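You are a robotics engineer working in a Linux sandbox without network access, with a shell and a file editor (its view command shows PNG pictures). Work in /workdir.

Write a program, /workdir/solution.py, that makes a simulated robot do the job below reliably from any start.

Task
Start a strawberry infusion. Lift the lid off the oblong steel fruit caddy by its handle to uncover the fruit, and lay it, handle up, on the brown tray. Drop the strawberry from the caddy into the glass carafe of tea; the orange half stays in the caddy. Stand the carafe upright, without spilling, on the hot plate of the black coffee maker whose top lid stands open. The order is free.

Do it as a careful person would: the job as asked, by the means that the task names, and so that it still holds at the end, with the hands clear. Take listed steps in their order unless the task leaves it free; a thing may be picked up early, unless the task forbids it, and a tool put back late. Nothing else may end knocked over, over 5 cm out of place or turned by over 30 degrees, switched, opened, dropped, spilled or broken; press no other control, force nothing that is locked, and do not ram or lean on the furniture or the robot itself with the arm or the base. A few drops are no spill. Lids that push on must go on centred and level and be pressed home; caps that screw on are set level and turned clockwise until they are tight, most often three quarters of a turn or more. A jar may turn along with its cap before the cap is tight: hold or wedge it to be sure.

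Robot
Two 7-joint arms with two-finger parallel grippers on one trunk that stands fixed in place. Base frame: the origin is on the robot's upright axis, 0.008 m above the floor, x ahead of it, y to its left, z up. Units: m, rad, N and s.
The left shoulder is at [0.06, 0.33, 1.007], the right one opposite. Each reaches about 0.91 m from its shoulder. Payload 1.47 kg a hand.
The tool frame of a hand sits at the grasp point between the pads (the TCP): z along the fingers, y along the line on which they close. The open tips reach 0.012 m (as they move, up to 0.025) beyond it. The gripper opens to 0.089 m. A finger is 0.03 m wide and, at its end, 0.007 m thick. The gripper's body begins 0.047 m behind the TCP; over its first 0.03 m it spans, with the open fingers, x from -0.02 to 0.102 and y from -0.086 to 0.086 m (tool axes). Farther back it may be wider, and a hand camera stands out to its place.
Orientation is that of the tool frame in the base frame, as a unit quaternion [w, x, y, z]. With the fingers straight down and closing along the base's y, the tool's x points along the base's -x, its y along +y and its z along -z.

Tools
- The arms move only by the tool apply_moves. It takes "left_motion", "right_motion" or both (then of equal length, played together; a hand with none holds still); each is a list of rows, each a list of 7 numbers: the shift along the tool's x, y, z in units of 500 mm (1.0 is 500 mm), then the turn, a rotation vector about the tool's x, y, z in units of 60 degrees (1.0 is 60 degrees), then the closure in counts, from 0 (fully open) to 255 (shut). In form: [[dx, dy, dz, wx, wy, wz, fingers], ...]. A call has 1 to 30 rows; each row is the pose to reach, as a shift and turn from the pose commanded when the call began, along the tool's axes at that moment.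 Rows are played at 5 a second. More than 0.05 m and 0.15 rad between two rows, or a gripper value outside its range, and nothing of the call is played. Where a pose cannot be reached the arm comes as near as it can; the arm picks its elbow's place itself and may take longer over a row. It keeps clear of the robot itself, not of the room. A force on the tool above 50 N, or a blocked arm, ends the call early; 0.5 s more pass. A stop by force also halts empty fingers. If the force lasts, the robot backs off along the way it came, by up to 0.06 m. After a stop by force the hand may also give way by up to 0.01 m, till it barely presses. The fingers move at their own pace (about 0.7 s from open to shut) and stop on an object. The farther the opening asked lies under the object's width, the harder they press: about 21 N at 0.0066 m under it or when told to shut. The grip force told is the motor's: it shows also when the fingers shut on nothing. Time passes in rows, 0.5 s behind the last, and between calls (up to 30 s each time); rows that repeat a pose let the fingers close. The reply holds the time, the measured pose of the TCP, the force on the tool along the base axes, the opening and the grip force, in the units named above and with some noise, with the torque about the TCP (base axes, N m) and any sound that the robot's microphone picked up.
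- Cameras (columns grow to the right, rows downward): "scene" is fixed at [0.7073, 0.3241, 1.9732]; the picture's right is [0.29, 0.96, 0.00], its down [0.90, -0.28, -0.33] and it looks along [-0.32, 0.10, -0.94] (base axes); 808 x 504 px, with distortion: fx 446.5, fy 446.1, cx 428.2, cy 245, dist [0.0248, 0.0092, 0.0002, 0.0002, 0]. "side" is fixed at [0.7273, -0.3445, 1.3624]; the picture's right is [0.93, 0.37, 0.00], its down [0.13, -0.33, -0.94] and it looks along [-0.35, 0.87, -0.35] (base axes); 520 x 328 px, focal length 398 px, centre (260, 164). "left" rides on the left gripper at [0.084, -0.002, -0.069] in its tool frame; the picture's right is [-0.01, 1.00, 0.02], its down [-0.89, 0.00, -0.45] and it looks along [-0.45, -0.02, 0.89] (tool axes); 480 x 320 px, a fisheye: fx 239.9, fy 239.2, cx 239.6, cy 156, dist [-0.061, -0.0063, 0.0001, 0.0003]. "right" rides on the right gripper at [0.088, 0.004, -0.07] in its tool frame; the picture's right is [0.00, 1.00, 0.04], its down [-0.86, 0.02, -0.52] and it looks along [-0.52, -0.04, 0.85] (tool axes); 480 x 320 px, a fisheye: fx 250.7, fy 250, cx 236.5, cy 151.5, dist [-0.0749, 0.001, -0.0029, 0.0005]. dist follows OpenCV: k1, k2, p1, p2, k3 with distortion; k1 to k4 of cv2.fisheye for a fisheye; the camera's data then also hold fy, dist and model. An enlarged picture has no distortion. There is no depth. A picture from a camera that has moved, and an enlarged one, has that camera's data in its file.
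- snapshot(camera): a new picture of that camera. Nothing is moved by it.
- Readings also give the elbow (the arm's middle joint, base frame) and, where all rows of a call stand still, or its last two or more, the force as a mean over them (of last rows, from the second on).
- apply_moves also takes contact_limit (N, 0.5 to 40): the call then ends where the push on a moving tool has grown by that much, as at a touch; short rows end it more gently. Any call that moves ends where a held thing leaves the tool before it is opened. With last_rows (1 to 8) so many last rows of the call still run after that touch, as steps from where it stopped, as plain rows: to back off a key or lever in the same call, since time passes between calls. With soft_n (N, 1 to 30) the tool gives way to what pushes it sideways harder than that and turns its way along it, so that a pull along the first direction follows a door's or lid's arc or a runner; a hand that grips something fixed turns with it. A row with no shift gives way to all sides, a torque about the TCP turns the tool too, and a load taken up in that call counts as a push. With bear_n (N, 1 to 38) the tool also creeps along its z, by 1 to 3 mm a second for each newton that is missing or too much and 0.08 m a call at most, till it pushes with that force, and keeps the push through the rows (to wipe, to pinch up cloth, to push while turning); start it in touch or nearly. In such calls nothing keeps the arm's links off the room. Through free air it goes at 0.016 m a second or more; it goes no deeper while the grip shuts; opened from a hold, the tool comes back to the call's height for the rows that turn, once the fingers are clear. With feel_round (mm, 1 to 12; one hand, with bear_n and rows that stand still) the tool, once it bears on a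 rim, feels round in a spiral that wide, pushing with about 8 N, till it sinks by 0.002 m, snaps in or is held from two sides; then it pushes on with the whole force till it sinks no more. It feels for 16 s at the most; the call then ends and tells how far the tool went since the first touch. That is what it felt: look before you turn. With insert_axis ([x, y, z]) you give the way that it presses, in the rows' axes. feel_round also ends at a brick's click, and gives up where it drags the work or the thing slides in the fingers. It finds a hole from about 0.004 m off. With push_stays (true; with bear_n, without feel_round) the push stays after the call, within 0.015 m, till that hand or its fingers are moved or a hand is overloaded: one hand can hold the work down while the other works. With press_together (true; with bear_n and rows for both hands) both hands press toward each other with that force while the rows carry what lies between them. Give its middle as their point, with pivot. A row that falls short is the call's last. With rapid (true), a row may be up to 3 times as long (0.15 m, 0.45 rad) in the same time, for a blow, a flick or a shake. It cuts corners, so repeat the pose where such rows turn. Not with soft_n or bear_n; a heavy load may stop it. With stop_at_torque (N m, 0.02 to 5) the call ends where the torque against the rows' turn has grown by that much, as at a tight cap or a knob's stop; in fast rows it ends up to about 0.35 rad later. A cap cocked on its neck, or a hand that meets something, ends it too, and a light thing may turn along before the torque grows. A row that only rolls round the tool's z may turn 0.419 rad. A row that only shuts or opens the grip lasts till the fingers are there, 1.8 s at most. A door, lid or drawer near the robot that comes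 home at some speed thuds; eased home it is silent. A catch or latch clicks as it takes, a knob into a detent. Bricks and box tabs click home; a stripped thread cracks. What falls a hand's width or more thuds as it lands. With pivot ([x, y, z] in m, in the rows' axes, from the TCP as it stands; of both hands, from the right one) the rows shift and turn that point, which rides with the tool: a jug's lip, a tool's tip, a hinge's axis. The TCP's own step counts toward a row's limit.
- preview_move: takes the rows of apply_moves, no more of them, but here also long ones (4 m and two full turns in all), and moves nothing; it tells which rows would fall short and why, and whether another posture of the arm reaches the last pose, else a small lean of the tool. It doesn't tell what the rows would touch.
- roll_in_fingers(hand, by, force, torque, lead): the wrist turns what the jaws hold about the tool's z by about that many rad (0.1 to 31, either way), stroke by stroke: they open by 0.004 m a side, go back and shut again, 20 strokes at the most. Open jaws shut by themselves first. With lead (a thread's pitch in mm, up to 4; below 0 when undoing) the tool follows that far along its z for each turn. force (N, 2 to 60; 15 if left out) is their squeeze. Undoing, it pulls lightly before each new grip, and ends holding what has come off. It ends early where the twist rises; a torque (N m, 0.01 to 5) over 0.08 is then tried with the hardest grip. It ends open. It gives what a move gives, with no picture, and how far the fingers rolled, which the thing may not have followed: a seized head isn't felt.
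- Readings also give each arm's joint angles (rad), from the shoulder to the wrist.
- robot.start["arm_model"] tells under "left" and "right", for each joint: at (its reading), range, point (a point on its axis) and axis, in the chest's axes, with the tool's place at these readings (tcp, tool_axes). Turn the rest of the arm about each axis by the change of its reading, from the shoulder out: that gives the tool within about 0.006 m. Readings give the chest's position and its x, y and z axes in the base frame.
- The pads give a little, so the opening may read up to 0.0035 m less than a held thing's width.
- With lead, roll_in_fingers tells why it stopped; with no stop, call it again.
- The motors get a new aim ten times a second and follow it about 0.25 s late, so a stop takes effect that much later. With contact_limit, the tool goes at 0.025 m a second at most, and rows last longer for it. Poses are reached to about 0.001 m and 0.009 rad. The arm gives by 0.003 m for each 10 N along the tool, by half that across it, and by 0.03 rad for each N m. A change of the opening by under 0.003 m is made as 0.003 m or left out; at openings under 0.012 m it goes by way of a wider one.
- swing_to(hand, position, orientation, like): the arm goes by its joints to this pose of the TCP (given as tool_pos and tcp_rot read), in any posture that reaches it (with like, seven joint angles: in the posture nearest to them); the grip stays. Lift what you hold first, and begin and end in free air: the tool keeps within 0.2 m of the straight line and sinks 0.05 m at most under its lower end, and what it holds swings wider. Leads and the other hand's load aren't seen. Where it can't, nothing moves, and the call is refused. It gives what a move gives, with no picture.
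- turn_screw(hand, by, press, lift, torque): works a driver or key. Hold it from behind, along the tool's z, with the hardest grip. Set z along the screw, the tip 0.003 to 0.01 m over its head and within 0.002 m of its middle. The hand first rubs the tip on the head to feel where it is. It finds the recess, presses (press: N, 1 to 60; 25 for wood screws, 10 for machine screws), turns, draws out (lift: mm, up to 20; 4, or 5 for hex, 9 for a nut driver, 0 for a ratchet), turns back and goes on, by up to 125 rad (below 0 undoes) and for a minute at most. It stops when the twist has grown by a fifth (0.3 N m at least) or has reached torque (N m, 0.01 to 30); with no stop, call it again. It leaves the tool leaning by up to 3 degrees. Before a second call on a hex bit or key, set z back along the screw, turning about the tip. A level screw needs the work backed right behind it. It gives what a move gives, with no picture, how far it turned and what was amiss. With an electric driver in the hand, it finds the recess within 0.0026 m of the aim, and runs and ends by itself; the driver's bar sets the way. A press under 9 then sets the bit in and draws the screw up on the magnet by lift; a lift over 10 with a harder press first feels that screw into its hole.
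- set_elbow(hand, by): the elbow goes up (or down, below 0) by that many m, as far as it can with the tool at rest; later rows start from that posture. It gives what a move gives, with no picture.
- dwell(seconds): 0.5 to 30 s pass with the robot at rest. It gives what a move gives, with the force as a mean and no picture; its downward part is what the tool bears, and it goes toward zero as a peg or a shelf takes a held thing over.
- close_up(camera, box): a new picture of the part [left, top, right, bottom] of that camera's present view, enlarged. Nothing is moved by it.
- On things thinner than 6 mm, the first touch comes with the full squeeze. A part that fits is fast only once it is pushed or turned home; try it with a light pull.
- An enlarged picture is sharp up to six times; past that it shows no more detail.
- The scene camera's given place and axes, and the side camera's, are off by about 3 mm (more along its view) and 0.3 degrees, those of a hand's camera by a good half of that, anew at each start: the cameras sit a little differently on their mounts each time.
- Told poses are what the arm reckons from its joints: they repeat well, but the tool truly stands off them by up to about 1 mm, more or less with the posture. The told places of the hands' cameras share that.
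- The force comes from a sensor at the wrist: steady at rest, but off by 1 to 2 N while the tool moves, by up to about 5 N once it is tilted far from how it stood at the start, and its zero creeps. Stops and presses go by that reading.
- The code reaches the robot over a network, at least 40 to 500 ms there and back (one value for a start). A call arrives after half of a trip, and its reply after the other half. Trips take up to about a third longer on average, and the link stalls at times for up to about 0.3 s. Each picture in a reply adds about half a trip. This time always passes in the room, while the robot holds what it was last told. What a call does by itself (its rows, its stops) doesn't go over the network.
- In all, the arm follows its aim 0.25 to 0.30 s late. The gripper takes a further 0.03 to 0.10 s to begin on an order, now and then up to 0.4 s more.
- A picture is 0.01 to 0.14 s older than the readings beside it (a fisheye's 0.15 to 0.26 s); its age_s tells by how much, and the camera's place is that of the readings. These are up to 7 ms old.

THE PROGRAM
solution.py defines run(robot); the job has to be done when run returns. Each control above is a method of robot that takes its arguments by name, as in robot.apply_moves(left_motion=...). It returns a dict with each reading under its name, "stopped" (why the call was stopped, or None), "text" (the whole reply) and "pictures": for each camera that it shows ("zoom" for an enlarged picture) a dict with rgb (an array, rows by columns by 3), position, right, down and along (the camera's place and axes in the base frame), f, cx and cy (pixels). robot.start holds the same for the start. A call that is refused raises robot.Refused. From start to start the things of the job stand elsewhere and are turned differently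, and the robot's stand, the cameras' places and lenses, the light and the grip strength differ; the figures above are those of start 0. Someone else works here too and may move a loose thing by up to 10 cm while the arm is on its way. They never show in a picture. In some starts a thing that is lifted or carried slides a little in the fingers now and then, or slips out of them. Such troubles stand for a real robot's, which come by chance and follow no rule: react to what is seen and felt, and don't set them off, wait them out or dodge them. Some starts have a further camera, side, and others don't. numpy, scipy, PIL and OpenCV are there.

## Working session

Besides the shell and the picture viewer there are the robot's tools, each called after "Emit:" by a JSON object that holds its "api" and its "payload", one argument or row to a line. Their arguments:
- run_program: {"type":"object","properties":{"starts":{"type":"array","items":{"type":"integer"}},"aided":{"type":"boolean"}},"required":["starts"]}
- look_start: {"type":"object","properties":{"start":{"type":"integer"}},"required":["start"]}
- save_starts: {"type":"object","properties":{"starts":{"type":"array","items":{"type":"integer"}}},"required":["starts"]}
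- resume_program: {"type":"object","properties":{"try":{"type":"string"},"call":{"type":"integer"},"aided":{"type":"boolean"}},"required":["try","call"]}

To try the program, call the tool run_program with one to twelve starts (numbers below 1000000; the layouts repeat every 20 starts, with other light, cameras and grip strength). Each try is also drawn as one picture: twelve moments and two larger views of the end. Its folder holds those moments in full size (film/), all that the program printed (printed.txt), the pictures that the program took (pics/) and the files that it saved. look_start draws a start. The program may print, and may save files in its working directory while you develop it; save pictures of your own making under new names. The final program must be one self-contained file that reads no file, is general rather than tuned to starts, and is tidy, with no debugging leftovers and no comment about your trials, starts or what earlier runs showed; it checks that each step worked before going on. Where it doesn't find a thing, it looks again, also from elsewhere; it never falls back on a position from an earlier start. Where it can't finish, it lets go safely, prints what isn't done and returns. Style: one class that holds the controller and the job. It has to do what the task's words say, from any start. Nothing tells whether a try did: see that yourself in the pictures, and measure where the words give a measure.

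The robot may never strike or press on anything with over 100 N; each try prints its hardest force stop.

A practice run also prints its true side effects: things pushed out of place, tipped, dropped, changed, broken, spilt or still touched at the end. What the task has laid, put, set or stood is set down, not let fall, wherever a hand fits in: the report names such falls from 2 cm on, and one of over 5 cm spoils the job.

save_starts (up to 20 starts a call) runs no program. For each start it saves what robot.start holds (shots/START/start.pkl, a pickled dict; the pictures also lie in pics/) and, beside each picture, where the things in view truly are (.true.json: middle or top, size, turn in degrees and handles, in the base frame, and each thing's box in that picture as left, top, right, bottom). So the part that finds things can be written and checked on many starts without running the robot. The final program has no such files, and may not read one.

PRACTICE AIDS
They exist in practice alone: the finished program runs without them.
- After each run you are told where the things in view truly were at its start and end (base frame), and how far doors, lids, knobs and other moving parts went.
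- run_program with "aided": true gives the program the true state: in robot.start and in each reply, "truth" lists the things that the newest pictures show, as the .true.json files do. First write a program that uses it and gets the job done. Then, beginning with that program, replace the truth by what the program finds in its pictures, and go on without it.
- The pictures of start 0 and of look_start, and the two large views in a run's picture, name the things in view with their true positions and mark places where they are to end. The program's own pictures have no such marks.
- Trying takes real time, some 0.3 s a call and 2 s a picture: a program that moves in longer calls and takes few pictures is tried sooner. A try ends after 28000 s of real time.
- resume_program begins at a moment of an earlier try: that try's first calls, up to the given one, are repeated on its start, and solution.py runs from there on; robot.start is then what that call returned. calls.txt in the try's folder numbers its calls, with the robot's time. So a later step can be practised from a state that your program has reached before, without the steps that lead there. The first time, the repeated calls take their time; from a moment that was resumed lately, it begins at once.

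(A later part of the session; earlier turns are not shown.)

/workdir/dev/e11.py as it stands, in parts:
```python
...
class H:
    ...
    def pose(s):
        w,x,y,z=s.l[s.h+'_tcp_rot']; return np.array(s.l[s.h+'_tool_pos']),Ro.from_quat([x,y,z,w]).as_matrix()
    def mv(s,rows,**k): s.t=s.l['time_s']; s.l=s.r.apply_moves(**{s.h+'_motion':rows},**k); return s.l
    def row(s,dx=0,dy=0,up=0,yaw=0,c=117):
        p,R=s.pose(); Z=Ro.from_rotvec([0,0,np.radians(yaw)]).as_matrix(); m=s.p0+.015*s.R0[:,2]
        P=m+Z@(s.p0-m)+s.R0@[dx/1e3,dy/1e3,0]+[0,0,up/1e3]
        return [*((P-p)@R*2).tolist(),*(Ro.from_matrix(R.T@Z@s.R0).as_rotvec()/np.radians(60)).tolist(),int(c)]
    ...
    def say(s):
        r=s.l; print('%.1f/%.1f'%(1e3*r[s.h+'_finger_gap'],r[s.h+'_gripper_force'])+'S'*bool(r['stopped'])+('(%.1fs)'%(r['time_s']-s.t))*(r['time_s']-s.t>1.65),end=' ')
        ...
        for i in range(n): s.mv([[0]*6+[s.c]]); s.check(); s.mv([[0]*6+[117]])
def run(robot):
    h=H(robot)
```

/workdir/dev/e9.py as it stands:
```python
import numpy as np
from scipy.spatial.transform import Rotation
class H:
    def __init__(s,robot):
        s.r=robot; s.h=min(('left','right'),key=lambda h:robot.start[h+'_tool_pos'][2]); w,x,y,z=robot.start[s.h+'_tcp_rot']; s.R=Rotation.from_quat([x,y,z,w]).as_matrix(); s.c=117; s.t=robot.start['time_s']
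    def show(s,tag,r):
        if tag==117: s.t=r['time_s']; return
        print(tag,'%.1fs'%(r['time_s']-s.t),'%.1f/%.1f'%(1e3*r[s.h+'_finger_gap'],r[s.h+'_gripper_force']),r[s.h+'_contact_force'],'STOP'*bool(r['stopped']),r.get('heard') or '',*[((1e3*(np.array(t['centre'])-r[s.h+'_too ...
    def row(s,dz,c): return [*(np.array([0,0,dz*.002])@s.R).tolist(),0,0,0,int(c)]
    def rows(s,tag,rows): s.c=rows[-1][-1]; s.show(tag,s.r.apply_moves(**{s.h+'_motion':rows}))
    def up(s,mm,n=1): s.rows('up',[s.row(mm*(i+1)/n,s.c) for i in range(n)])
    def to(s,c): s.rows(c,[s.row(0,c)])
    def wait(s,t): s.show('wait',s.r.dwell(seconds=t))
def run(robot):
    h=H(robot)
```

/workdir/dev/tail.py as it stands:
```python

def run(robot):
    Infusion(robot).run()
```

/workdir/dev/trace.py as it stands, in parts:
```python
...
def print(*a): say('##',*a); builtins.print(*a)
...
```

View /tmp/m.png

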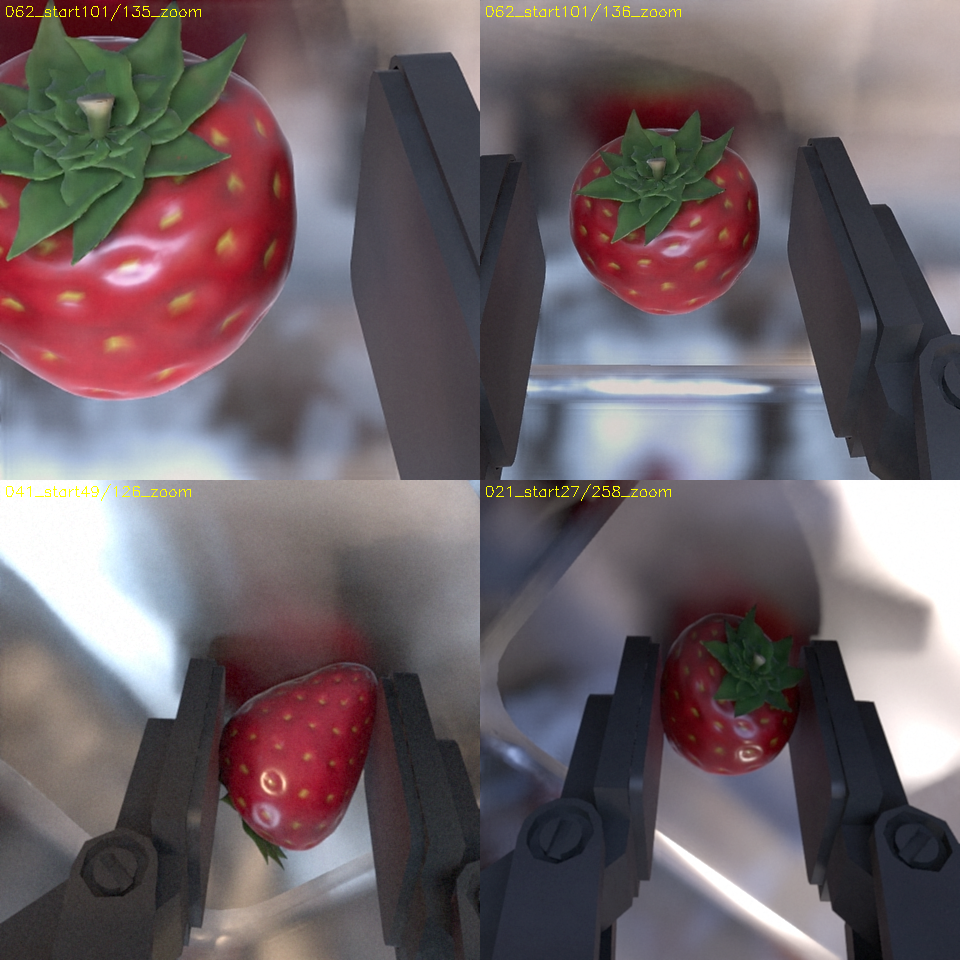

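```bash
cd /workdir; python3 - <<'E'
s=open('dev/e11.py').read()
s=s.replace("def run(robot):","""    def where(s,tag):
        p,R=s.pose(); print('\\n',tag,'%.0fs'%s.l['time_s'],end=' '); s.t=s.l['time_s']; s.say()
        print(*[((1e3*(np.array(t['centre'])-p)@R).round(1).tolist(),t['yaw'],t['tilt']) for t in s.l.get('truth') or [] if t['name']=='strawberry'],end='')
    def line(s,n,**k):
        r=np.array(s.row(**k)); s.mv([[*(r[:6]*(i+1)/n).tolist(),s.c] for i in range(n)]); s.where(k)
    def wait(s,t): s.l=s.r.dwell(seconds=t); s.where('wait')
def run(robot):""")
open('dev/e11.py','w').write(s)
E
(cat dev/e11.py; echo "    for h.c in range(158,170):
        h.mv([[0]*6+[h.c]]); print(h.c,end=':'); h.say()
        if h.l['left_gripper_force']>=1.3: break
        h.mv([[0]*6+[135]])
    h.where('shut'); h.line(3,up=5); h.wait(1); h.line(11,up=175); h.line(12,up=175,dy=-200); h.line(12,up=175); h.wait(5); h.wait(10); h.wait(20)") > solution.py
```

```text
(no output)
```

Emit:
{"api": "resume_program", "payload": {
  "try": "045_start101",
  "call": 109,
  "aided": true
}}

```text
start 101: the program ran to its end; ended at 319 s after 32 calls; force stops 0; side effects: strawberry broken; picture: runs/063_start101/film.png
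truly, at the start (base frame, m): pan lid middle [0.619, -0.144, 0.979], turned -11.0 degrees; serving tray middle [0.888, -0.21, 0.871], turned 86.0 degrees; coffee carafe middle [0.687, 0.288, 0.929], turned 58.0 degrees; front coffee maker hot plate top [0.901, 0.201, 0.896], turned -103.0 degrees
truly, at the end (base frame, m): pan lid middle [0.888, -0.208, 0.889], turned -5.0 degrees; serving tray middle [0.888, -0.21, 0.871], turned 86.0 degrees; strawberry middle [0.633, -0.038, 0.884], turned -10.0 degrees; coffee carafe middle [0.687, 0.288, 0.929], turned 58.0 degrees; front coffee maker hot plate top [0.901, 0.201, 0.896], turned -103.0 degrees; food pan middle [0.612, -0.133, 0.912], turned -13.0 degrees; orange half middle [0.594, -0.211, 0.884], turned -13.0 degrees; front coffee maker switch middle [0.817, 0.22, 0.876], turned to -0.0 degrees (shut 0.0, open 44.0)
truly, parts that move: front coffee maker switch turns from 0 (shut) to 44 (open) degrees: -0 at the start, -0 to -0 on the way, -0 at the end; microwave counter left sliding door slides from 0 (shut) to 354 (open) mm: 0 at the start, 0 to 0 on the way, 0 at the end; middle coffee maker lid turns from 0 (shut) to 100 (open) degrees: -0 at the start, -0 to -0 on the way, -0 at the end
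158:33.6/0.4 159:33.6/0.2 160:33.6/1.0 161:33.2/0.5 162:32.3/0.1S 163:31.5/0.0 164:31.5/0.0 165:31.5/0.0 166:30.4/0.0 167:30.4/0.2 168:30.4/0.1 169:30.0/0.4 
 shut 270s 41.6/0.0 ([-3.8, 1.3, 14.2], -7.0, 0)
 {'up': 5} 271s 30.0/0.2 ([-3.7, 1.6, 14.1], -7.0, 0)
 wait 273s 30.0/0.8 ([-4.0, 1.7, 15.0], -6.0, 3)
 {'up': 175} 276s 29.6/0.0 ([-26.0, -17.3, 187.4], 16.0, 128)
 {'up': 175, 'dy': -200} 279s 29.6/0.0 ([-18.5, 176.4, 188.6], -10.0, 105)
 {'up': 175} 282s 29.6/0.1 ([-18.5, -23.8, 188.2], -10.0, 105)
 wait 288s 29.6/0.1 ([-18.1, -23.8, 187.6], -10.0, 105)
 wait 298s 29.6/0.0 ([-18.1, -23.8, 187.6], -10.0, 105)
 wait 319s 29.6/0.1 ([-18.0, -23.9, 187.6], -10.0, 105)
```

```bash
cd /workdir; (cat dev/e11.py; echo "    for i in range(16):
        h.mv([h.row(up=2*k-1,c=h.c) for k in range(4)]); h.check(); h.mv([h.row(up=2,c=h.c),h.row(up=.5,c=h.c),h.row(up=.5,c=117)])") > solution.py
```

```text
(no output)
```

Emit:
{"api": "resume_program", "payload": {
  "try": "045_start101",
  "call": 109
}}

```text
start 101: the program ran to its end; ended at 299 s after 34 calls; force stops 0; side effects: strawberry broken; picture: runs/064_start101/film.png
truly, at the start (base frame, m): pan lid middle [0.619, -0.144, 0.979], turned -11.0 degrees; serving tray middle [0.888, -0.21, 0.871], turned 86.0 degrees; coffee carafe middle [0.687, 0.288, 0.929], turned 58.0 degrees; front coffee maker hot plate top [0.901, 0.201, 0.896], turned -103.0 degrees
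truly, at the end (base frame, m): pan lid middle [0.888, -0.208, 0.889], turned -5.0 degrees; serving tray middle [0.888, -0.21, 0.871], turned 86.0 degrees; strawberry middle [0.618, -0.073, 0.881], turned 2.0 degrees; coffee carafe middle [0.687, 0.288, 0.929], turned 58.0 degrees; front coffee maker hot plate top [0.901, 0.201, 0.896], turned -103.0 degrees; food pan middle [0.612, -0.133, 0.912], turned -13.0 degrees; orange half middle [0.594, -0.211, 0.884], turned -13.0 degrees; front coffee maker switch middle [0.817, 0.22, 0.876], turned to -0.0 degrees (shut 0.0, open 44.0); microwave counter left sliding door middle [0.518, -0.218, 0.499], slid to 0.0 (shut 0.0, open 0.354); front coffee maker middle [0.951, 0.19, 1.006], turned -103.0 degrees
truly, parts that move: front coffee maker switch turns from 0 (shut) to 44 (open) degrees: -0 at the start, -0 to -0 on the way, -0 at the end; microwave counter left sliding door slides from 0 (shut) to 354 (open) mm: 0 at the start, 0 to 0 on the way, 0 at the end
28.8/0.0S(2.3s) >28.8/0.1 DENT 182 26.0/1.0 >26.0/1.1 DENT 188 25.2/5.6(2.1s) 25.2/3.9 25.2/4.5(2.1s) 25.2/3.9(2.0s) 25.2/4.2(2.1s) 25.2/4.1(2.1s) 25.2/4.4(2.0s) 24.8/5.7 25.2/3.9 25.2/4.9 25.2/3.7(2.1s) 24.8/5.3 25.2/4.2 24.8/6.1
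```

```bash
cd /workdir; (cat dev/e9.py; echo "    def two(a,b):
        h.to(117); h.rows('%d>%d'%(a,b),[[.002,0,0,0,0,0,a],[0,0,0,0,0,0,b]]); h.wait(.5)
    two(181,171); h.up(10,3); h.wait(3)
    for c in (173,175,180): h.rows(c,[[.002,0,0,0,0,0,c]]); h.wait(.5); h.wait(3)") > solution.py
```

```text
(no output)
```

Emit:
{"api": "resume_program", "payload": {
  "try": "045_start101",
  "call": 109
}}

```text
start 101: the program ran to its end; ended at 270 s after 14 calls; force stops 0; side effects: strawberry broken; strawberry is still touched; picture: runs/065_start101/film.png
truly, at the start (base frame, m): pan lid middle [0.619, -0.144, 0.979], turned -11.0 degrees; serving tray middle [0.888, -0.21, 0.871], turned 86.0 degrees; coffee carafe middle [0.687, 0.288, 0.929], turned 58.0 degrees; front coffee maker hot plate top [0.901, 0.201, 0.896], turned -103.0 degrees
truly, at the end (base frame, m): pan lid middle [0.888, -0.208, 0.889], turned -5.0 degrees; serving tray middle [0.888, -0.21, 0.871], turned 86.0 degrees; strawberry middle [0.615, -0.068, 0.89], turned -8.0 degrees; coffee carafe middle [0.687, 0.288, 0.929], turned 58.0 degrees; front coffee maker hot plate top [0.901, 0.201, 0.896], turned -103.0 degrees; food pan middle [0.612, -0.133, 0.912], turned -13.0 degrees; orange half middle [0.594, -0.211, 0.884], turned -13.0 degrees; front coffee maker switch middle [0.817, 0.22, 0.876], turned to -0.0 degrees (shut 0.0, open 44.0); front coffee maker middle [0.951, 0.19, 1.006], turned -103.0 degrees; microwave counter left sliding door middle [0.518, -0.218, 0.499], slid to 0.0 (shut 0.0, open 0.354)
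truly, parts that move: front coffee maker switch turns from 0 (shut) to 44 (open) degrees: -0 at the start, -0 to -0 on the way, -0 at the end; microwave counter left sliding door slides from 0 (shut) to 354 (open) mm: 0 at the start, 0 to 0 on the way, 0 at the end
181>171 1.6s 31.5/5.3 [-0.6, 0.3, 0.1]  
wait 1.2s 31.5/4.8 [-0.8, 0.0, 0.0]  
up 1.3s 31.5/4.8 [-0.6, -0.2, -0.6]  
wait 3.6s 31.5/5.7 [-0.8, 0.0, -0.3]  
173 1.4s 30.9/5.7 [-0.8, 0.1, -0.4]  
wait 1.2s 30.9/5.9 [-0.8, 0.2, -0.2]  
wait 3.6s 30.9/5.9 [-0.9, 0.1, -0.3]  
175 0.9s 30.0/7.0 [-0.7, 0.2, -0.3]  
wait 1.1s 30.0/6.5 [-0.7, 0.2, -0.3]  
wait 3.7s 30.0/6.3 [-0.7, 0.3, -0.2]  
180 1.4s 28.3/5.8 [-0.6, 0.0, -0.6]  
wait 1.2s 28.3/6.4 [-0.7, 0.3, -0.6]  
wait 3.6s 28.3/6.3 [-0.5, 0.1, -0.6]
```

```bash
cd /workdir; (cat dev/e11.py; echo "    h.c=169
    for i in range(16):
        h.mv([[0]*6+[h.c-10]]); print('[',end=''); h.say(); h.mv([[0]*6+[h.c]]); h.check(); h.mv([[0]*6+[117]])") > solution.py
```

```text
(no output)
```

Emit:
{"api": "resume_program", "payload": {
  "try": "045_start101",
  "call": 109
}}

```text
start 101: the program ran to its end; ended at 304 s after 51 calls; force stops 0; side effects: strawberry broken; picture: runs/066_start101/film.png
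truly, at the start (base frame, m): pan lid middle [0.619, -0.144, 0.979], turned -11.0 degrees; serving tray middle [0.888, -0.21, 0.871], turned 86.0 degrees; coffee carafe middle [0.687, 0.288, 0.929], turned 58.0 degrees; front coffee maker hot plate top [0.901, 0.201, 0.896], turned -103.0 degrees
truly, at the end (base frame, m): pan lid middle [0.888, -0.208, 0.889], turned -5.0 degrees; serving tray middle [0.888, -0.21, 0.871], turned 86.0 degrees; strawberry middle [0.612, -0.068, 0.881], turned -6.0 degrees; coffee carafe middle [0.687, 0.288, 0.929], turned 58.0 degrees; front coffee maker hot plate top [0.901, 0.201, 0.896], turned -103.0 degrees; food pan middle [0.612, -0.133, 0.912], turned -13.0 degrees; orange half middle [0.594, -0.211, 0.884], turned -13.0 degrees; front coffee maker switch middle [0.817, 0.22, 0.876], turned to -0.0 degrees (shut 0.0, open 44.0); microwave counter left sliding door middle [0.518, -0.218, 0.499], slid to 0.0 (shut 0.0, open 0.354); front coffee maker middle [0.951, 0.19, 1.006], turned -103.0 degrees
truly, parts that move: front coffee maker switch turns from 0 (shut) to 44 (open) degrees: -0 at the start, -0 to -0 on the way, -0 at the end; microwave counter left sliding door slides from 0 (shut) to 354 (open) mm: 0 at the start, 0 to 0 on the way, 0 at the end
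[33.6/0.4 26.9/4.6 [34.0/0.1 30.0/0.1 >30.0/0.0 DENT 179 [30.0/0.0 27.5/4.0 [30.0/0.0 27.5/3.4 [30.4/0.0 27.9/3.1 [30.4/0.0 27.9/2.8 [30.4/0.0 27.9/2.3 [30.4/0.0 27.9/2.9 [30.4/0.1 27.9/3.2 [29.6/0.0 27.3/0.0 >26.0/0.1 DENT 189 [26.0/0.0 23.9/3.8 [26.5/0.1 23.9/4.2 [26.5/0.0 23.9/4.5 [26.0/0.2 23.9/3.5 [26.5/0.1 23.1/0.1S(1.7s) >23.1/0.1 DENT 199 [23.1/0.8 22.1/7.1
```

```bash
cd /workdir && cat dev/build.sh && wc -l src/* && cat src/1_head.py src/6_job.py
```

```text
# build.sh [final | extra dev file]
cd /workdir
if [ "$1" = final ]; then cat src/*.py dev/tail.py > solution.py; else cat src/*.py dev/trace.py $1 > solution.py; fi
python3 -c "import solution"; python3 -m pyflakes solution.py 2>/dev/null
   72 src/1_head.py
  359 src/3_core.py
   90 src/4_see.py
  138 src/5_fit.py
   58 src/5b_fruit.py
  114 src/5c_find.py
  436 src/6_job.py
 1267 total
"""Start a strawberry infusion with a two-armed robot.

The caddy's lid is laid on the tray, the strawberry is dropped into the carafe,
and the carafe is stood on the hot plate of the coffee maker with the open top.

Lengths are in metres and angles in radians, in the base frame.  The place of a
thing is (x, y, z of its foot, yaw, tilt).  A pose of a tool is a position and a
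rotation matrix, and a way is a list of poses; most helpers take whole batches.
"""
import itertools
from types import SimpleNamespace

import cv2
import numpy as np
from scipy.spatial.transform import Rotation

X, Y, UP = np.eye(3)
DEG = np.pi / 180


class Infusion:
    """The controller of both arms and the job that they do."""

    HANDS = {"left": 1, "right": -1}
    OPEN = 0.0889                # widest opening of the fingers
    WORKTOP = 0.86               # height at which the counter is first looked for
    APPROACH = 0.055             # length of the straight way in to a handle
    LIFT = 0.018                 # of the carafe over the counter while it is carried
    PLATE_HEIGHT = 0.034         # hot plate over the foot of its coffee maker
    CADDY_HEIGHT = 0.100
    CADDY_FLOOR = 0.004
    TRAY_FLOOR = 0.008
    LID_HALF = np.array([0.0885, 0.158])
    TRAY_HALF = np.array([0.150, 0.210])
    LID_BAR = 0.0315             # middle of the lid's handle over the lid's foot
    RIM_HEIGHT = 0.134           # of the carafe
    RIM_RADIUS = 0.0495
    HANDLE_BAR = np.array([0.072, 0, 0.1215])    # middle of the level top of the carafe's handle
    BERRY = np.array([0.0195, 0.017, 0.0145])    # half the strawberry's length, width and height
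    STRADDLE = 0.048             # opening with which the fingers go round the strawberry
    PINCH = 0.0289               # opening at which they hold it with about 6 N

    # What the hands keep clear of, as upright prisms in each thing's own frame:
    # (middle x, half x, half y, corner radius, foot, top, flare, wall if hollow).
    MAKER_SOLIDS = [(0, .080, .074, .025, 0, .034, 0, 0), (-.088, .012, .010, 0, 0, .025, 0, 0),
                    (0, .017, .017, .017, .174, .258, .58, 0), (0, .066, .066, .066, .258, .29, 0, 0),
                    (.135, .063, .062, .010, 0, .290, 0, 0)]
    SOLIDS = {
        "maker": MAKER_SOLIDS + [(.22, .04, .075, 0, .28, .57, 0, 0)],
        "shut maker": MAKER_SOLIDS + [(.046, .14, .075, .03, .28, .315, 0, 0)],
        "carafe": [(0, .043, .043, .043, 0, .100, 0, .022), (0, .043, .043, .043, 0, .134, 0, .009),
                   (.083, .033, .007, .007, .033, .128, 0, 0)],
        "caddy": [(0, .066, .129, .020, 0, .100, .06, .020)],
        "lid": [(0, .0885, .158, 0, 0, .006, 0, 0), (0, .004, .048, .004, 0, .037, 0, 0)],
        "tray": [(0, .150, .210, .030, 0, .018, 0, 0)],
        "orange": [(0, .037, .037, .037, 0, .036, -.4, 0)],
        "out of view": [(0, .240, .250, 0, 0, .300, 0, 0)],
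    }

    # The heights over the counter and the tilts at which a thing may rest.
    RESTS = {"carafe": [(0, 0), (PLATE_HEIGHT, 0)],
             "lid": [(CADDY_HEIGHT, 0), (TRAY_FLOOR, 0), (.055, 36 * DEG), (.055, -36 * DEG)]}

    # The least scores of a fit that count: in a view from afar, and in a close look.
    SCORES = {"maker": (.70, .60), "tray": (.56, .56), "lid": (.55, .54), "caddy": (.15, .30),
              "carafe": (.42, .42), "strawberry": (.40, .55)}

    # Close looks: height and radius of what is looked at, camera distance, and pitches to try.
    LOOKS = {"maker": (.12, .20, .38, (45, 35, 55)), "plate": (.09, .16, .32, (50, 40, 60)),
             "lid": (.02, .20, .30, (10, 25, 40, 55)), "caddy": (.05, .20, .30, (0, 10, 20)),
             "carafe": (.11, .14, .27, (5, 15, 30)), "strawberry": (.01, .18, .28, (0, 15, 30, 45))}

    # ------------------------------------------------------------------ holding things

    def riding(self, places, grip, grip_rot):
        """Ways of a tool that comes in, holds a thing at each of its places, and draws back."""
        turns = self.axes(places)
        pos, rot = places[..., :3] + (turns @ grip[..., None])[..., 0], turns @ grip_rot
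        back = pos - self.APPROACH * rot[..., 2]
        return (np.concatenate([back[:, :1], pos, back[:, -1:]], 1),
                np.concatenate([rot[:, :1], rot, rot[:, -1:]], 1))

    def begin_hold(self, hand, kind, gaps, way_out):
        """Note how the thing between the open fingers lies in them, and how to let it go again."""
        tare = self.steady_force(hand)
        (pos, rot), place = self.pose(hand), self.places[kind]
        self.load = SimpleNamespace(
            hand=hand, kind=kind, gaps=gaps, tare=tare, foot=(place[:3] - pos) @ rot,
            facing=self.heading(place[3]) @ rot, opening=self.opening[hand], way_out=way_out,
            trail=[], height=pos[2])

    def take_handle(self, hand, kind, way, opening, gaps):
        """Grip a handle at the second pose of a way; `gaps` are the bounds of its thickness."""
        self.go_to(hand, *way[0], opening)
        if not self.in_reach(hand, way[1:-1]):
            raise RuntimeError(f"the way of the {kind} is out of reach")
        self.still_there(hand, kind, 0.02)
        if self.feel_to(hand, *way[1]) > 0.004:
            self.move(hand, way[:1], speed=0.05)
            raise RuntimeError(f"the fingers met something on their way to the {kind}")
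        self.begin_hold(hand, kind, gaps, way_out=(self.APPROACH, 0))
        self.set_fingers(hand, 0)
        if not self.holding():
            raise RuntimeError(f"the fingers missed the {kind}")

    def holding(self):
        """Tell whether the load is between the fingers; a grip that has gone slack is tightened first."""
        hand, (least, most) = self.load.hand, self.load.gaps
        if self.grip_force(hand) < 2 and least < self.opening[hand] < most:
            self.set_fingers(hand, self.opening[hand] - 0.0032)
        return least < self.gap(hand) < most and self.grip_force(hand) > 1.5

    def carry(self, way, slack=0.0, **how):
        """Take the load along a way, to within `slack` of its end, and note the way back."""
        hand, kind = self.load.hand, self.load.kind
        self.handled.add(kind)
        for _ in range(3):
            way = [self.pose(hand), *way]
            arrived = self.move(hand, way[1:], **how)
            slid = "held thing" in (self.readings["stopped"] or "")
            corners = np.array([pos for pos, _ in way])
            spans = np.linalg.norm(corners - self.pose(hand)[0], axis=1)
            detours = spans[:-1] + spans[1:] - np.linalg.norm(np.diff(corners, axis=0), axis=1)
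            passed = len(way) - 1 if arrived else detours.argmin() + 1
            self.load.trail += way[:passed]
            if not self.holding():
                raise RuntimeError(f"the {kind} slipped out of the fingers")
            if arrived or spans[-1] < slack:
                return
            if not slid:
                break
            way = way[passed:]
        raise RuntimeError(f"something is in the way of the {kind}")

    def may_rest(self, height):
        """Note that the load can be set down straight below, with the tool at this height."""
        self.load.trail, self.load.height = [], height

    def weight(self):
        """How much of the load the hand bears."""
        return (self.load.tare - self.steady_force(self.load.hand))[2]

    def load_place(self):
        """Where the load is, if it lies in the fingers as it was taken."""
        pos, rot = self.pose(self.load.hand)
        facing = rot @ self.load.facing
        return np.r_[pos + rot @ self.load.foot, np.arctan2(facing[1], facing[0]), 0]

    def set_down(self):
        """Take the load back to where it can rest, and lower it until it is borne."""
        load = self.load
        self.move(load.hand, load.trail[::-1], speed=0.05)
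        pos, rot = self.pose(load.hand)
        lowest = np.r_[pos[:2], load.height - (0 if load.kind == "strawberry" else 0.012)]
        weight = abs(self.weight())
        for _ in range(4):
            arrived = self.move(load.hand, [(lowest, rot)], speed=0.01, contact_limit=2.5 + min(weight, 6))
            weight = self.weight()
            if arrived or weight < 1:
                break

    def release(self):
        """Open the fingers, take them away, and note where the load was left."""
        load, place = self.load, self.load_place()
        place[2] = min(place[2], self.counter + max(self.RESTS.get(load.kind, [(0, 0)]))[0])
        self.load, self.places[load.kind] = None, place
        self.set_fingers(load.hand, load.opening)
        self.draw_back(load.hand, *load.way_out)

    def let_go(self):
        """Leave whatever is held standing safely."""
        if self.load and self.holding():
            self.set_down()
        if self.load:
            self.release()

    # ------------------------------------------------------------------ the lid

    def lid_track(self, short):
        """Places of the lid, low over all that is in its way, to `short` of the tray's middle."""
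        lid, tray = self.places["lid"], self.places["tray"]
        x, y, _ = self.to_local(tray, lid[:3])
        track = np.array([self.beside(tray, *spot) for spot in
                          [(x, y), (x, y / 2), *((along, 0) for along in np.linspace(x, -short, 12))]])
        track[:, 3] = lid[3] + self.wrap(tray[3] - lid[3], np.pi) * np.minimum(np.arange(14) / 2, 1)
        sheet = self.choices(np.linspace(-1, 1, 9), np.linspace(-1, 1, 16), [0]).T * np.r_[self.LID_HALF, 0]
        lifts = np.arange(0.03, 0.2, 0.005)
        free = self.clearance(self.to_world(track, sheet) + lifts[:, None, None, None] * UP,
                              ("lid",)).min(2) > 0.019
        need = np.pad(np.where(free.any(0), lifts[free.argmax(0)], self.CADDY_HEIGHT + 0.02), 1)
        track[:, 2] = self.counter + np.max([need[:-2], need[1:-1], need[2:]], 0)
        track[:3, 2] = np.maximum(track[:3, 2], lid[2] + 0.02)
        ends = np.tile(track[-1], (2, 1))
        ends[:, 2] = self.counter + self.TRAY_FLOOR + np.array([0.02, 0])
        return np.vstack([lid, lid + (0, 0, 0.015, 0, 0), track, ends])

    def plan_lid(self, hand):
        """Costs and ways from the lid's handle to the tray; the hand leans to reach farther."""
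        tracks = np.array([self.lid_track(short) for short in (0, 0.01, 0.02, 0.03, 0.04)])
        which, lean, side = self.choices(range(5), np.arange(-42, 43, 3) * DEG, (-90 * DEG, 90 * DEG))
        grip_rot = self.aim(side, lean)
        depth = np.minimum(0.019, (0.024 - 0.02 * np.abs(np.sin(lean))) / np.cos(lean))
        grip = self.LID_BAR * UP - (self.finger_reach(0.02) - depth)[:, None] * grip_rot[..., 2]
        pos, rot = self.riding(tracks[which.astype(int)], grip[:, None], grip_rot[:, None])
        cost = self.effort(hand, pos, rot, 0.026, 0.005, ("lid", "tray", "counter"))
        return cost + 0.15 * which + 0.5 * lean ** 2, pos, rot

    def lay_lid(self):
        """Tell whether the lid lies on the tray; where it doesn't, take it there."""
        tray = self.sight_tray()
        self.locate("lid")
        self.assume_caddy()
        corners = self.choices((-1, 1), (-1, 1), [0]).T * np.r_[self.LID_HALF, 0]
        corners = self.to_local(tray, self.to_world(self.places["lid"], corners))
        if (np.abs(corners) < np.r_[self.TRAY_HALF - 0.005, 0.025]).all():
            return True
        for hand in self.nearest_hands(tray):
            cost, pos, rot = self.plan_lid(hand)
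            if np.isfinite(cost).any():
                break
        best = self.cheapest(cost, "to take the lid to the tray")
        way = list(zip(pos[best], rot[best]))
        self.take_handle(hand, "lid", way, 0.026, (0.003, 0.012))
        self.carry(way[2:6], speed=0.07)
        self.carry(way[6:-2], speed=0.1)
        self.may_rest(way[-2][0][2])
        self.let_go()
        return False

    # ------------------------------------------------------------------ the carafe

    def carafe_room(self, places, ignore=()):
        """How far the carafe would be from other things at each of the places."""
        ring = self.heading(np.arange(0, 360, 30) * DEG)
        shell = np.vstack([.065 * ring + .045 * UP, .058 * ring + .085 * UP, .05 * ring + .134 * UP,
                           [(.105, 0, .04), (.115, 0, .08), (.10, 0, .125)]])
        return self.clearance(self.to_world(places, shell), ("carafe", "counter", *ignore)).min(-1)

    def plan_carrying(self, hand, tracks, grip, grip_rot):
        """Costs and ways of carrying the carafe along tracks of places, each in its own grip."""
        pos, rot = self.riding(tracks, grip[:, None], grip_rot[:, None])
        cost = self.effort(hand, pos, rot, 0.03, 0.006, ("carafe",))
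        room = self.carafe_room(tracks, ("maker",))
        cost[room.min(1) < np.minimum(room[:, 0] - 0.004, 0.015)] = np.inf
        return cost, pos, rot

    def docking_track(self, start, yaw):
        """Places of the carafe up to the maker, over its base and, lower again, under its filter."""
        maker = self.places["maker"]

        def station(distance, height):
            return np.r_[self.beside(maker, -distance, 0)[:2], self.counter + height, yaw, 0]

        low, high = self.PLATE_HEIGHT + 0.005, self.PLATE_HEIGHT + 0.017
        end = station(0, self.PLATE_HEIGHT)
        if self.apart(start, maker) < 0.09:
            return [start, *np.linspace(start + (0, 0, 0.004, 0, 0), station(0, low), 8), end]
        entry = np.clip(self.apart(start, maker), 0.175, 0.19)
        return [start, *np.linspace(start + (0, 0, self.LIFT, 0, 0), station(entry, self.LIFT), 4),
                station(entry, high), station(0.092, high), station(0.074, low), station(0, low), end]

    def plan_docking(self, hand, starts, turns):
        """Costs, as (start, choice), and ways of taking the carafe onto the hot plate.

        The hand comes level from either side and hooks one finger through the handle.
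        """
        which, turn, side = self.choices(range(len(starts)), turns, (-90 * DEG, 90 * DEG))
        tracks = np.array([self.docking_track(start, start[3] + by)
                           for start, by in zip(starts[which.astype(int)], turn)])
        grip_rot = self.aim(0, 90 * DEG, side)
        grip = self.HANDLE_BAR - 0.006 * grip_rot[..., 2]
        cost, pos, rot = self.plan_carrying(hand, tracks, grip, grip_rot)
        return (cost + 0.2 * np.abs(turn)).reshape(len(starts), -1), pos, rot

    def plan_staging(self, hand, dropper):
        """Costs and ways of standing the carafe before the maker, ready to dock and to drop into.

        The carafe is taken from above: by its handle, or by its rim where that is out of reach.
        """
        start, maker = self.places["carafe"], self.places["maker"]
        distance, aside, yaw = self.choices((0.19, 0.23), np.array([-10, 10, 30]) * DEG,
                                            np.arange(-180, 180, 15) * DEG)
        stages = np.tile(start, (len(yaw), 1))
        stages[:, :2] = maker[:2] - distance[:, None] * self.heading(maker[3] + aside)[:, :2]
        stages[:, 3] += self.wrap(maker[3] + np.pi + yaw - start[3])
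        docking = self.plan_docking(self.nearest_hands(maker)[0], stages, [0])[0].min(1)
        unturned = np.abs(self.wrap(yaw - yaw[docking.argmin()]))
        drawback = np.minimum(docking, 2 + unturned) + 100 * np.maximum(0.04 - self.carafe_room(stages), 0)
        drawback += 40 * np.maximum(self.apart(stages, self.shoulder(dropper)) - 0.78, 0)
        which, around, side = self.choices(np.argsort(drawback)[:60], np.r_[0, 60:301:60] * DEG, (0, np.pi))
        which, by_rim = which.astype(int), around > 0
        tracks = np.linspace(start, stages[which], 6, axis=1)[:, [0, *range(6), 5]]
        tracks[:, 1:-1, 2] += self.LIFT
        rim = (self.RIM_RADIUS - 0.0015) * self.heading(around) + (self.RIM_HEIGHT - 0.002) * UP
        grip = np.where(by_rim[:, None], rim, self.HANDLE_BAR - (0.002, 0, 0.006))
        cost, pos, rot = self.plan_carrying(hand, tracks, grip, self.aim(around + side + by_rim * 90 * DEG))
        return cost + drawback[which] + 2.5 * by_rim, pos, rot

    def move_carafe(self, hand, cost, pos, rot, what):
        """Grip and lift the carafe for the cheapest of some ways; give the rest of that way."""
        best = self.cheapest(cost, what)
        way = list(zip(pos[best], rot[best]))
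        self.take_handle(hand, "carafe", way, 0.03, (0.004, 0.018))
        self.carry(way[2:3], speed=0.025)
        self.check_carafe()
        return way[3:-1]

    def check_carafe(self):
        """Make sure that the lifted carafe hangs free in the hand, over a spot where it may rest."""
        self.may_rest(self.load.height)
        if self.pose(self.load.hand)[0][2] > self.load.height + 0.01 and self.weight() < 3.6:
            raise RuntimeError("the carafe has sunk in the fingers")

    def stage_carafe(self, hand, plan):
        """Turn and shift the carafe on the counter."""
        way = self.move_carafe(hand, *plan, "to turn the carafe")
        self.carry(way[:-1], speed=0.07, spin=0.5)
        self.may_rest(way[-1][0][2])
        self.let_go()

    def stand_carafe(self):
        """Tell whether the carafe stands on the hot plate; where it doesn't, take it a step on."""
        if self.apart(self.places["carafe"], self.places["maker"]) > 0.09:
            self.locate("maker")
        self.locate_carafe()
        carafe, maker = self.places["carafe"], self.places["maker"]
        if self.apart(carafe, maker) < 0.013:
            return True
        hand = self.nearest_hands(maker)[0]
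        (cost,), pos, rot = self.plan_docking(hand, carafe[None], np.arange(-60, 61, 10) * DEG)
        if cost.min() > 0.6 and self.apart(carafe, maker) > 0.09:
            staging = self.plan_staging(hand, hand)
            if staging[0].min() + 0.3 < cost.min():
                self.stage_carafe(hand, staging)
                return False
        way = self.move_carafe(hand, cost, pos, rot, "to the hot plate")
        for leg, speed in ((way[:3], 0.05), (way[3:4], 0.03)):
            self.carry(leg, speed=speed, spin=0.4)
            self.check_carafe()
        self.still_there("scene", "maker", 0.02)
        held = self.load_place()
        seen, score = self.fit("handle", [self.picture(hand)], held, 0.02, 0)
        slide = (seen - held)[:3] * (score > 0.6 and 0.009 < self.apart(seen, held) < 0.03)
        self.carry([(pos - slide, rot) for pos, rot in way[4:-1]], slack=0.04, speed=0.025, contact_limit=8)
        self.may_rest(way[-1][0][2])
        self.let_go()
        return False

    # ------------------------------------------------------------------ the strawberry

    def find_strawberry(self):
        """Look into the caddy and, if the strawberry is not there, all over the counter."""
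        views = self.locate("caddy")
        caddy = self.places["caddy"]
        orange, score = self.fit_orange(views, caddy, 0.17)
        if score > 0.5:
            self.places["orange"] = orange
        berry, score = self.recognise("strawberry", views, caddy, 0.17)
        if score > self.SCORES["strawberry"][1]:
            self.places["strawberry"] = berry
        else:
            self.locate("strawberry")

    def needs_nudge(self):
        """Tell whether the strawberry lies so near the caddy's end that no square grip fits."""
        x, y, _ = np.abs(self.to_local(self.places["caddy"], self.places["strawberry"][:3]))
        return x < 0.066 < y < 0.129 and self.nudges < 2

    def plan_pick(self, hand):
        """The least cost and its way of getting the fingers round the strawberry from above."""
        berry = self.places["strawberry"]
        middle = berry[:3] + self.BERRY[2] * UP
        yaw, lean, toward = self.choices(berry[3] + np.arange(0, 360, 12) * DEG,
                                         np.array([0, 5, 10, 16, 22, 28]) * DEG,
                                         self.bearing(hand, middle) + np.arange(0, 360, 45) * DEG)
        rot = self.aim(yaw, lean, toward)
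        askew, sideways = np.abs(rot[..., 1] @ self.heading(berry[3])), np.abs(rot[:, 2, 1])
        droop = 0.016 * np.abs(rot[:, 2, 0]) + (self.STRADDLE / 2 + 0.007) * sideways
        depth = (self.BERRY[2] - 0.003 - droop) / np.cos(lean)
        grip = middle - (self.finger_reach(0.03) - depth)[:, None] * rot[..., 2]
        near = grip - 0.03 * rot[..., 2]
        pos = np.stack([near + 0.10 * UP, near + 0.03 * UP, near, (near + grip) / 2, grip], 1)
        cost = self.effort(hand, pos, rot[:, None], self.STRADDLE, 0.002, ("counter", "tray"))
        cost += 0.8 * askew ** 2 + 150 * np.maximum(0.009 - depth, 0)
        cost += 3 * (sideways if self.needs_nudge() else np.clip(askew - 0.42, 0, 0.3))
        best = cost.argmin()
        return cost[best], [(point, rot[best]) for point in pos[best, ::2]]

    def plan_drop(self, hand, start, held):
        """Poses with the strawberry, `held` in the tool frame, over and in the carafe's mouth."""
        mouth = self.places["carafe"][:3] + self.RIM_HEIGHT * UP
        toward, side, lean, height = self.choices(
            self.bearing(hand, mouth) + np.arange(-90, 91, 30) * DEG, (0, np.pi),
            np.arange(0, 56, 11) * DEG, (-0.005, 0.005, 0.02))
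        rot = self.aim(toward + side, lean, toward)
        low = mouth + height[:, None] * UP - rot @ held
        pos = np.stack([np.broadcast_to(start[0], low.shape), low + (0.07 - height[:, None]) * UP, low], 1)
        rot = np.stack([np.broadcast_to(start[1], rot.shape), rot, rot], 1)
        cost = self.effort(hand, pos, rot, self.STRADDLE, 0.003) + 8 * height + (0.3 + 0.15 * side) * lean
        cost[(rot[:, 0, :, 0] * rot[:, 1, :, 0]).sum(1) < -0.5] = np.inf
        best = self.cheapest(cost, "to the carafe's mouth")
        return list(zip(pos[best], rot[best]))[1:]

    def straddle_strawberry(self, hand, way):
        """Bring the open fingers round the strawberry, just over what it lies on."""
        (above, rot), (near, _), (grip, _) = way
        self.go_to(hand, above, rot, self.STRADDLE)
        offset = self.still_there(hand, "strawberry", 0.008)
        aside = np.clip(offset @ rot[:, 1], -0.002, 0.002) * rot[:, 1]
        if (self.feel_to(hand, near + aside, rot)
                or self.feel_to(hand, grip + aside + 0.014 * rot[:, 2], rot, 0.008) > 0.024):
            height = max(self.pose(hand)[0][2], near[2])
            self.move(hand, [(np.r_[near[:2], height], rot), (above, rot)], speed=0.06)
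            raise RuntimeError("the fingers met something on their way to the strawberry")
        self.move(hand, [(self.pose(hand)[0] + 0.003 * UP, rot)])

    def nudge_strawberry(self, hand):
        """With the fingers round it, push the strawberry toward the caddy's middle, if there is room to."""
        (pos, rot), berry, caddy = self.pose(hand), self.places["strawberry"], self.places["caddy"]
        x, y, _ = self.to_local(caddy, berry[:3])
        across, part = self.choices(np.linspace(-0.03, 0.03, 7), (1, 0.7, 0.4, 0))
        goals = np.tile(berry, (len(part), 1))
        goals[:, :2] = [self.beside(caddy, spot, 0.04 * np.sign(y))[:2] for spot in across]
        goals[:, 3] += part * self.wrap(caddy[3] - np.arctan2(rot[1, 0], rot[0, 0]), np.pi)
        pos, rot = self.riding(np.linspace(berry, goals, 5, axis=1),
                               self.to_local(berry, pos), self.axes(berry).T @ rot)
        cost = self.effort(hand, pos[:, 2:], rot[:, 2:], self.STRADDLE, 0.001, ("strawberry", "counter"))
        best = np.argmin(cost - part + 10 * np.abs(across - x))
        if not np.isfinite(cost[best]):
            return False
        self.nudges += 1
        self.move(hand, zip(pos[best, 2:-1], rot[best, 2:-1]), speed=0.015, spin=0.25, contact_limit=5)
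        self.draw_back(hand, 0.03, 0.10)
        return True

    def pinch(self, hand):
        """Grip the strawberry too gently to dent it; where it comes loose, grip anew and tighter.

        It is wider when taken askew.  The fingers always close in one go, because
        creeping up on a thing may bring their full squeeze.
        """
        pos, rot = self.pose(hand)
        first = self.PINCH + np.interp(abs(self.load.facing[1]), (0.5, 0.7), (0, 0.002))
        for width in first - np.array([0, 0.0025, 0.005]):
            self.set_fingers(hand, width)
            self.move(hand, [(pos + 0.005 * UP, rot)], speed=0.01)
            if self.grip_force(hand) > 2.8:
                return
            self.move(hand, [(pos, rot)], speed=0.01)
            self.set_fingers(hand, self.STRADDLE)
        raise RuntimeError("the fingers missed the strawberry")

    def drop_strawberry(self):
        """Tell whether the strawberry is in the tea; where it isn't, take it a step on."""
        views = self.locate_carafe()
        if "strawberry" in self.handled and max(map(self.strawberry_in_tea, views)) > 0.35:
            return True
        self.find_strawberry()
        carafe = self.places["carafe"]
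        hands = self.nearest_hands(carafe)
        costs, ways = zip(*map(self.plan_pick, hands))
        too_far = np.array([self.apart(carafe, self.shoulder(hand)) > 0.85 for hand in hands])
        best = self.cheapest(costs + 1.5 * too_far, "to the strawberry")
        hand, way = hands[best], ways[best]
        if too_far[best]:
            self.stage_carafe(hands[0], self.plan_staging(hands[0], hand))
            return False
        above, near, (grip, rot) = way
        held = (self.places["strawberry"][:3] + self.BERRY[2] * UP - grip) @ rot
        hover, low = self.plan_drop(hand, above, held)
        self.straddle_strawberry(hand, way)
        if self.needs_nudge() and self.nudge_strawberry(hand):
            return False
        self.begin_hold(hand, "strawberry", (0.021, 0.044), way_out=(0.03, 0.08))
        self.pinch(hand)
        self.carry([near, (above[0] + 0.04 * UP, rot)], speed=0.08)
        self.carry([hover], speed=0.12)
        self.still_there(hand, "carafe", 0.015)
        self.carry([low], slack=0.012, speed=0.025, contact_limit=4)
        self.load.way_out = (0.03, 0.04)
        self.release()
        return False

    # ------------------------------------------------------------------ the job

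    def achieve(self, step, rounds):
        """Repeat a step until it finds its work done; tell whether it did."""
        for _ in range(rounds):
            try:
                try:
                    if step():
                        return True
                finally:
                    self.let_go()
            except (RuntimeError, self.robot.Refused) as trouble:
                print(f"Trouble: {trouble}.")
        return False

    def run(self):
        steps = {"laying the lid on the tray": (self.lay_lid, 6),
                 "dropping the strawberry into the carafe": (self.drop_strawberry, 9),
                 "standing the carafe on the hot plate": (self.stand_carafe, 9)}
        surveyed = self.achieve(self.survey, 2)
        undone = [name for name, step in steps.items() if not (surveyed and self.achieve(*step))]
        for hand in self.HANDS:
            self.rest(hand)
        print(f"Not done: {'; '.join(undone)}." if undone else "The infusion is started.")
```

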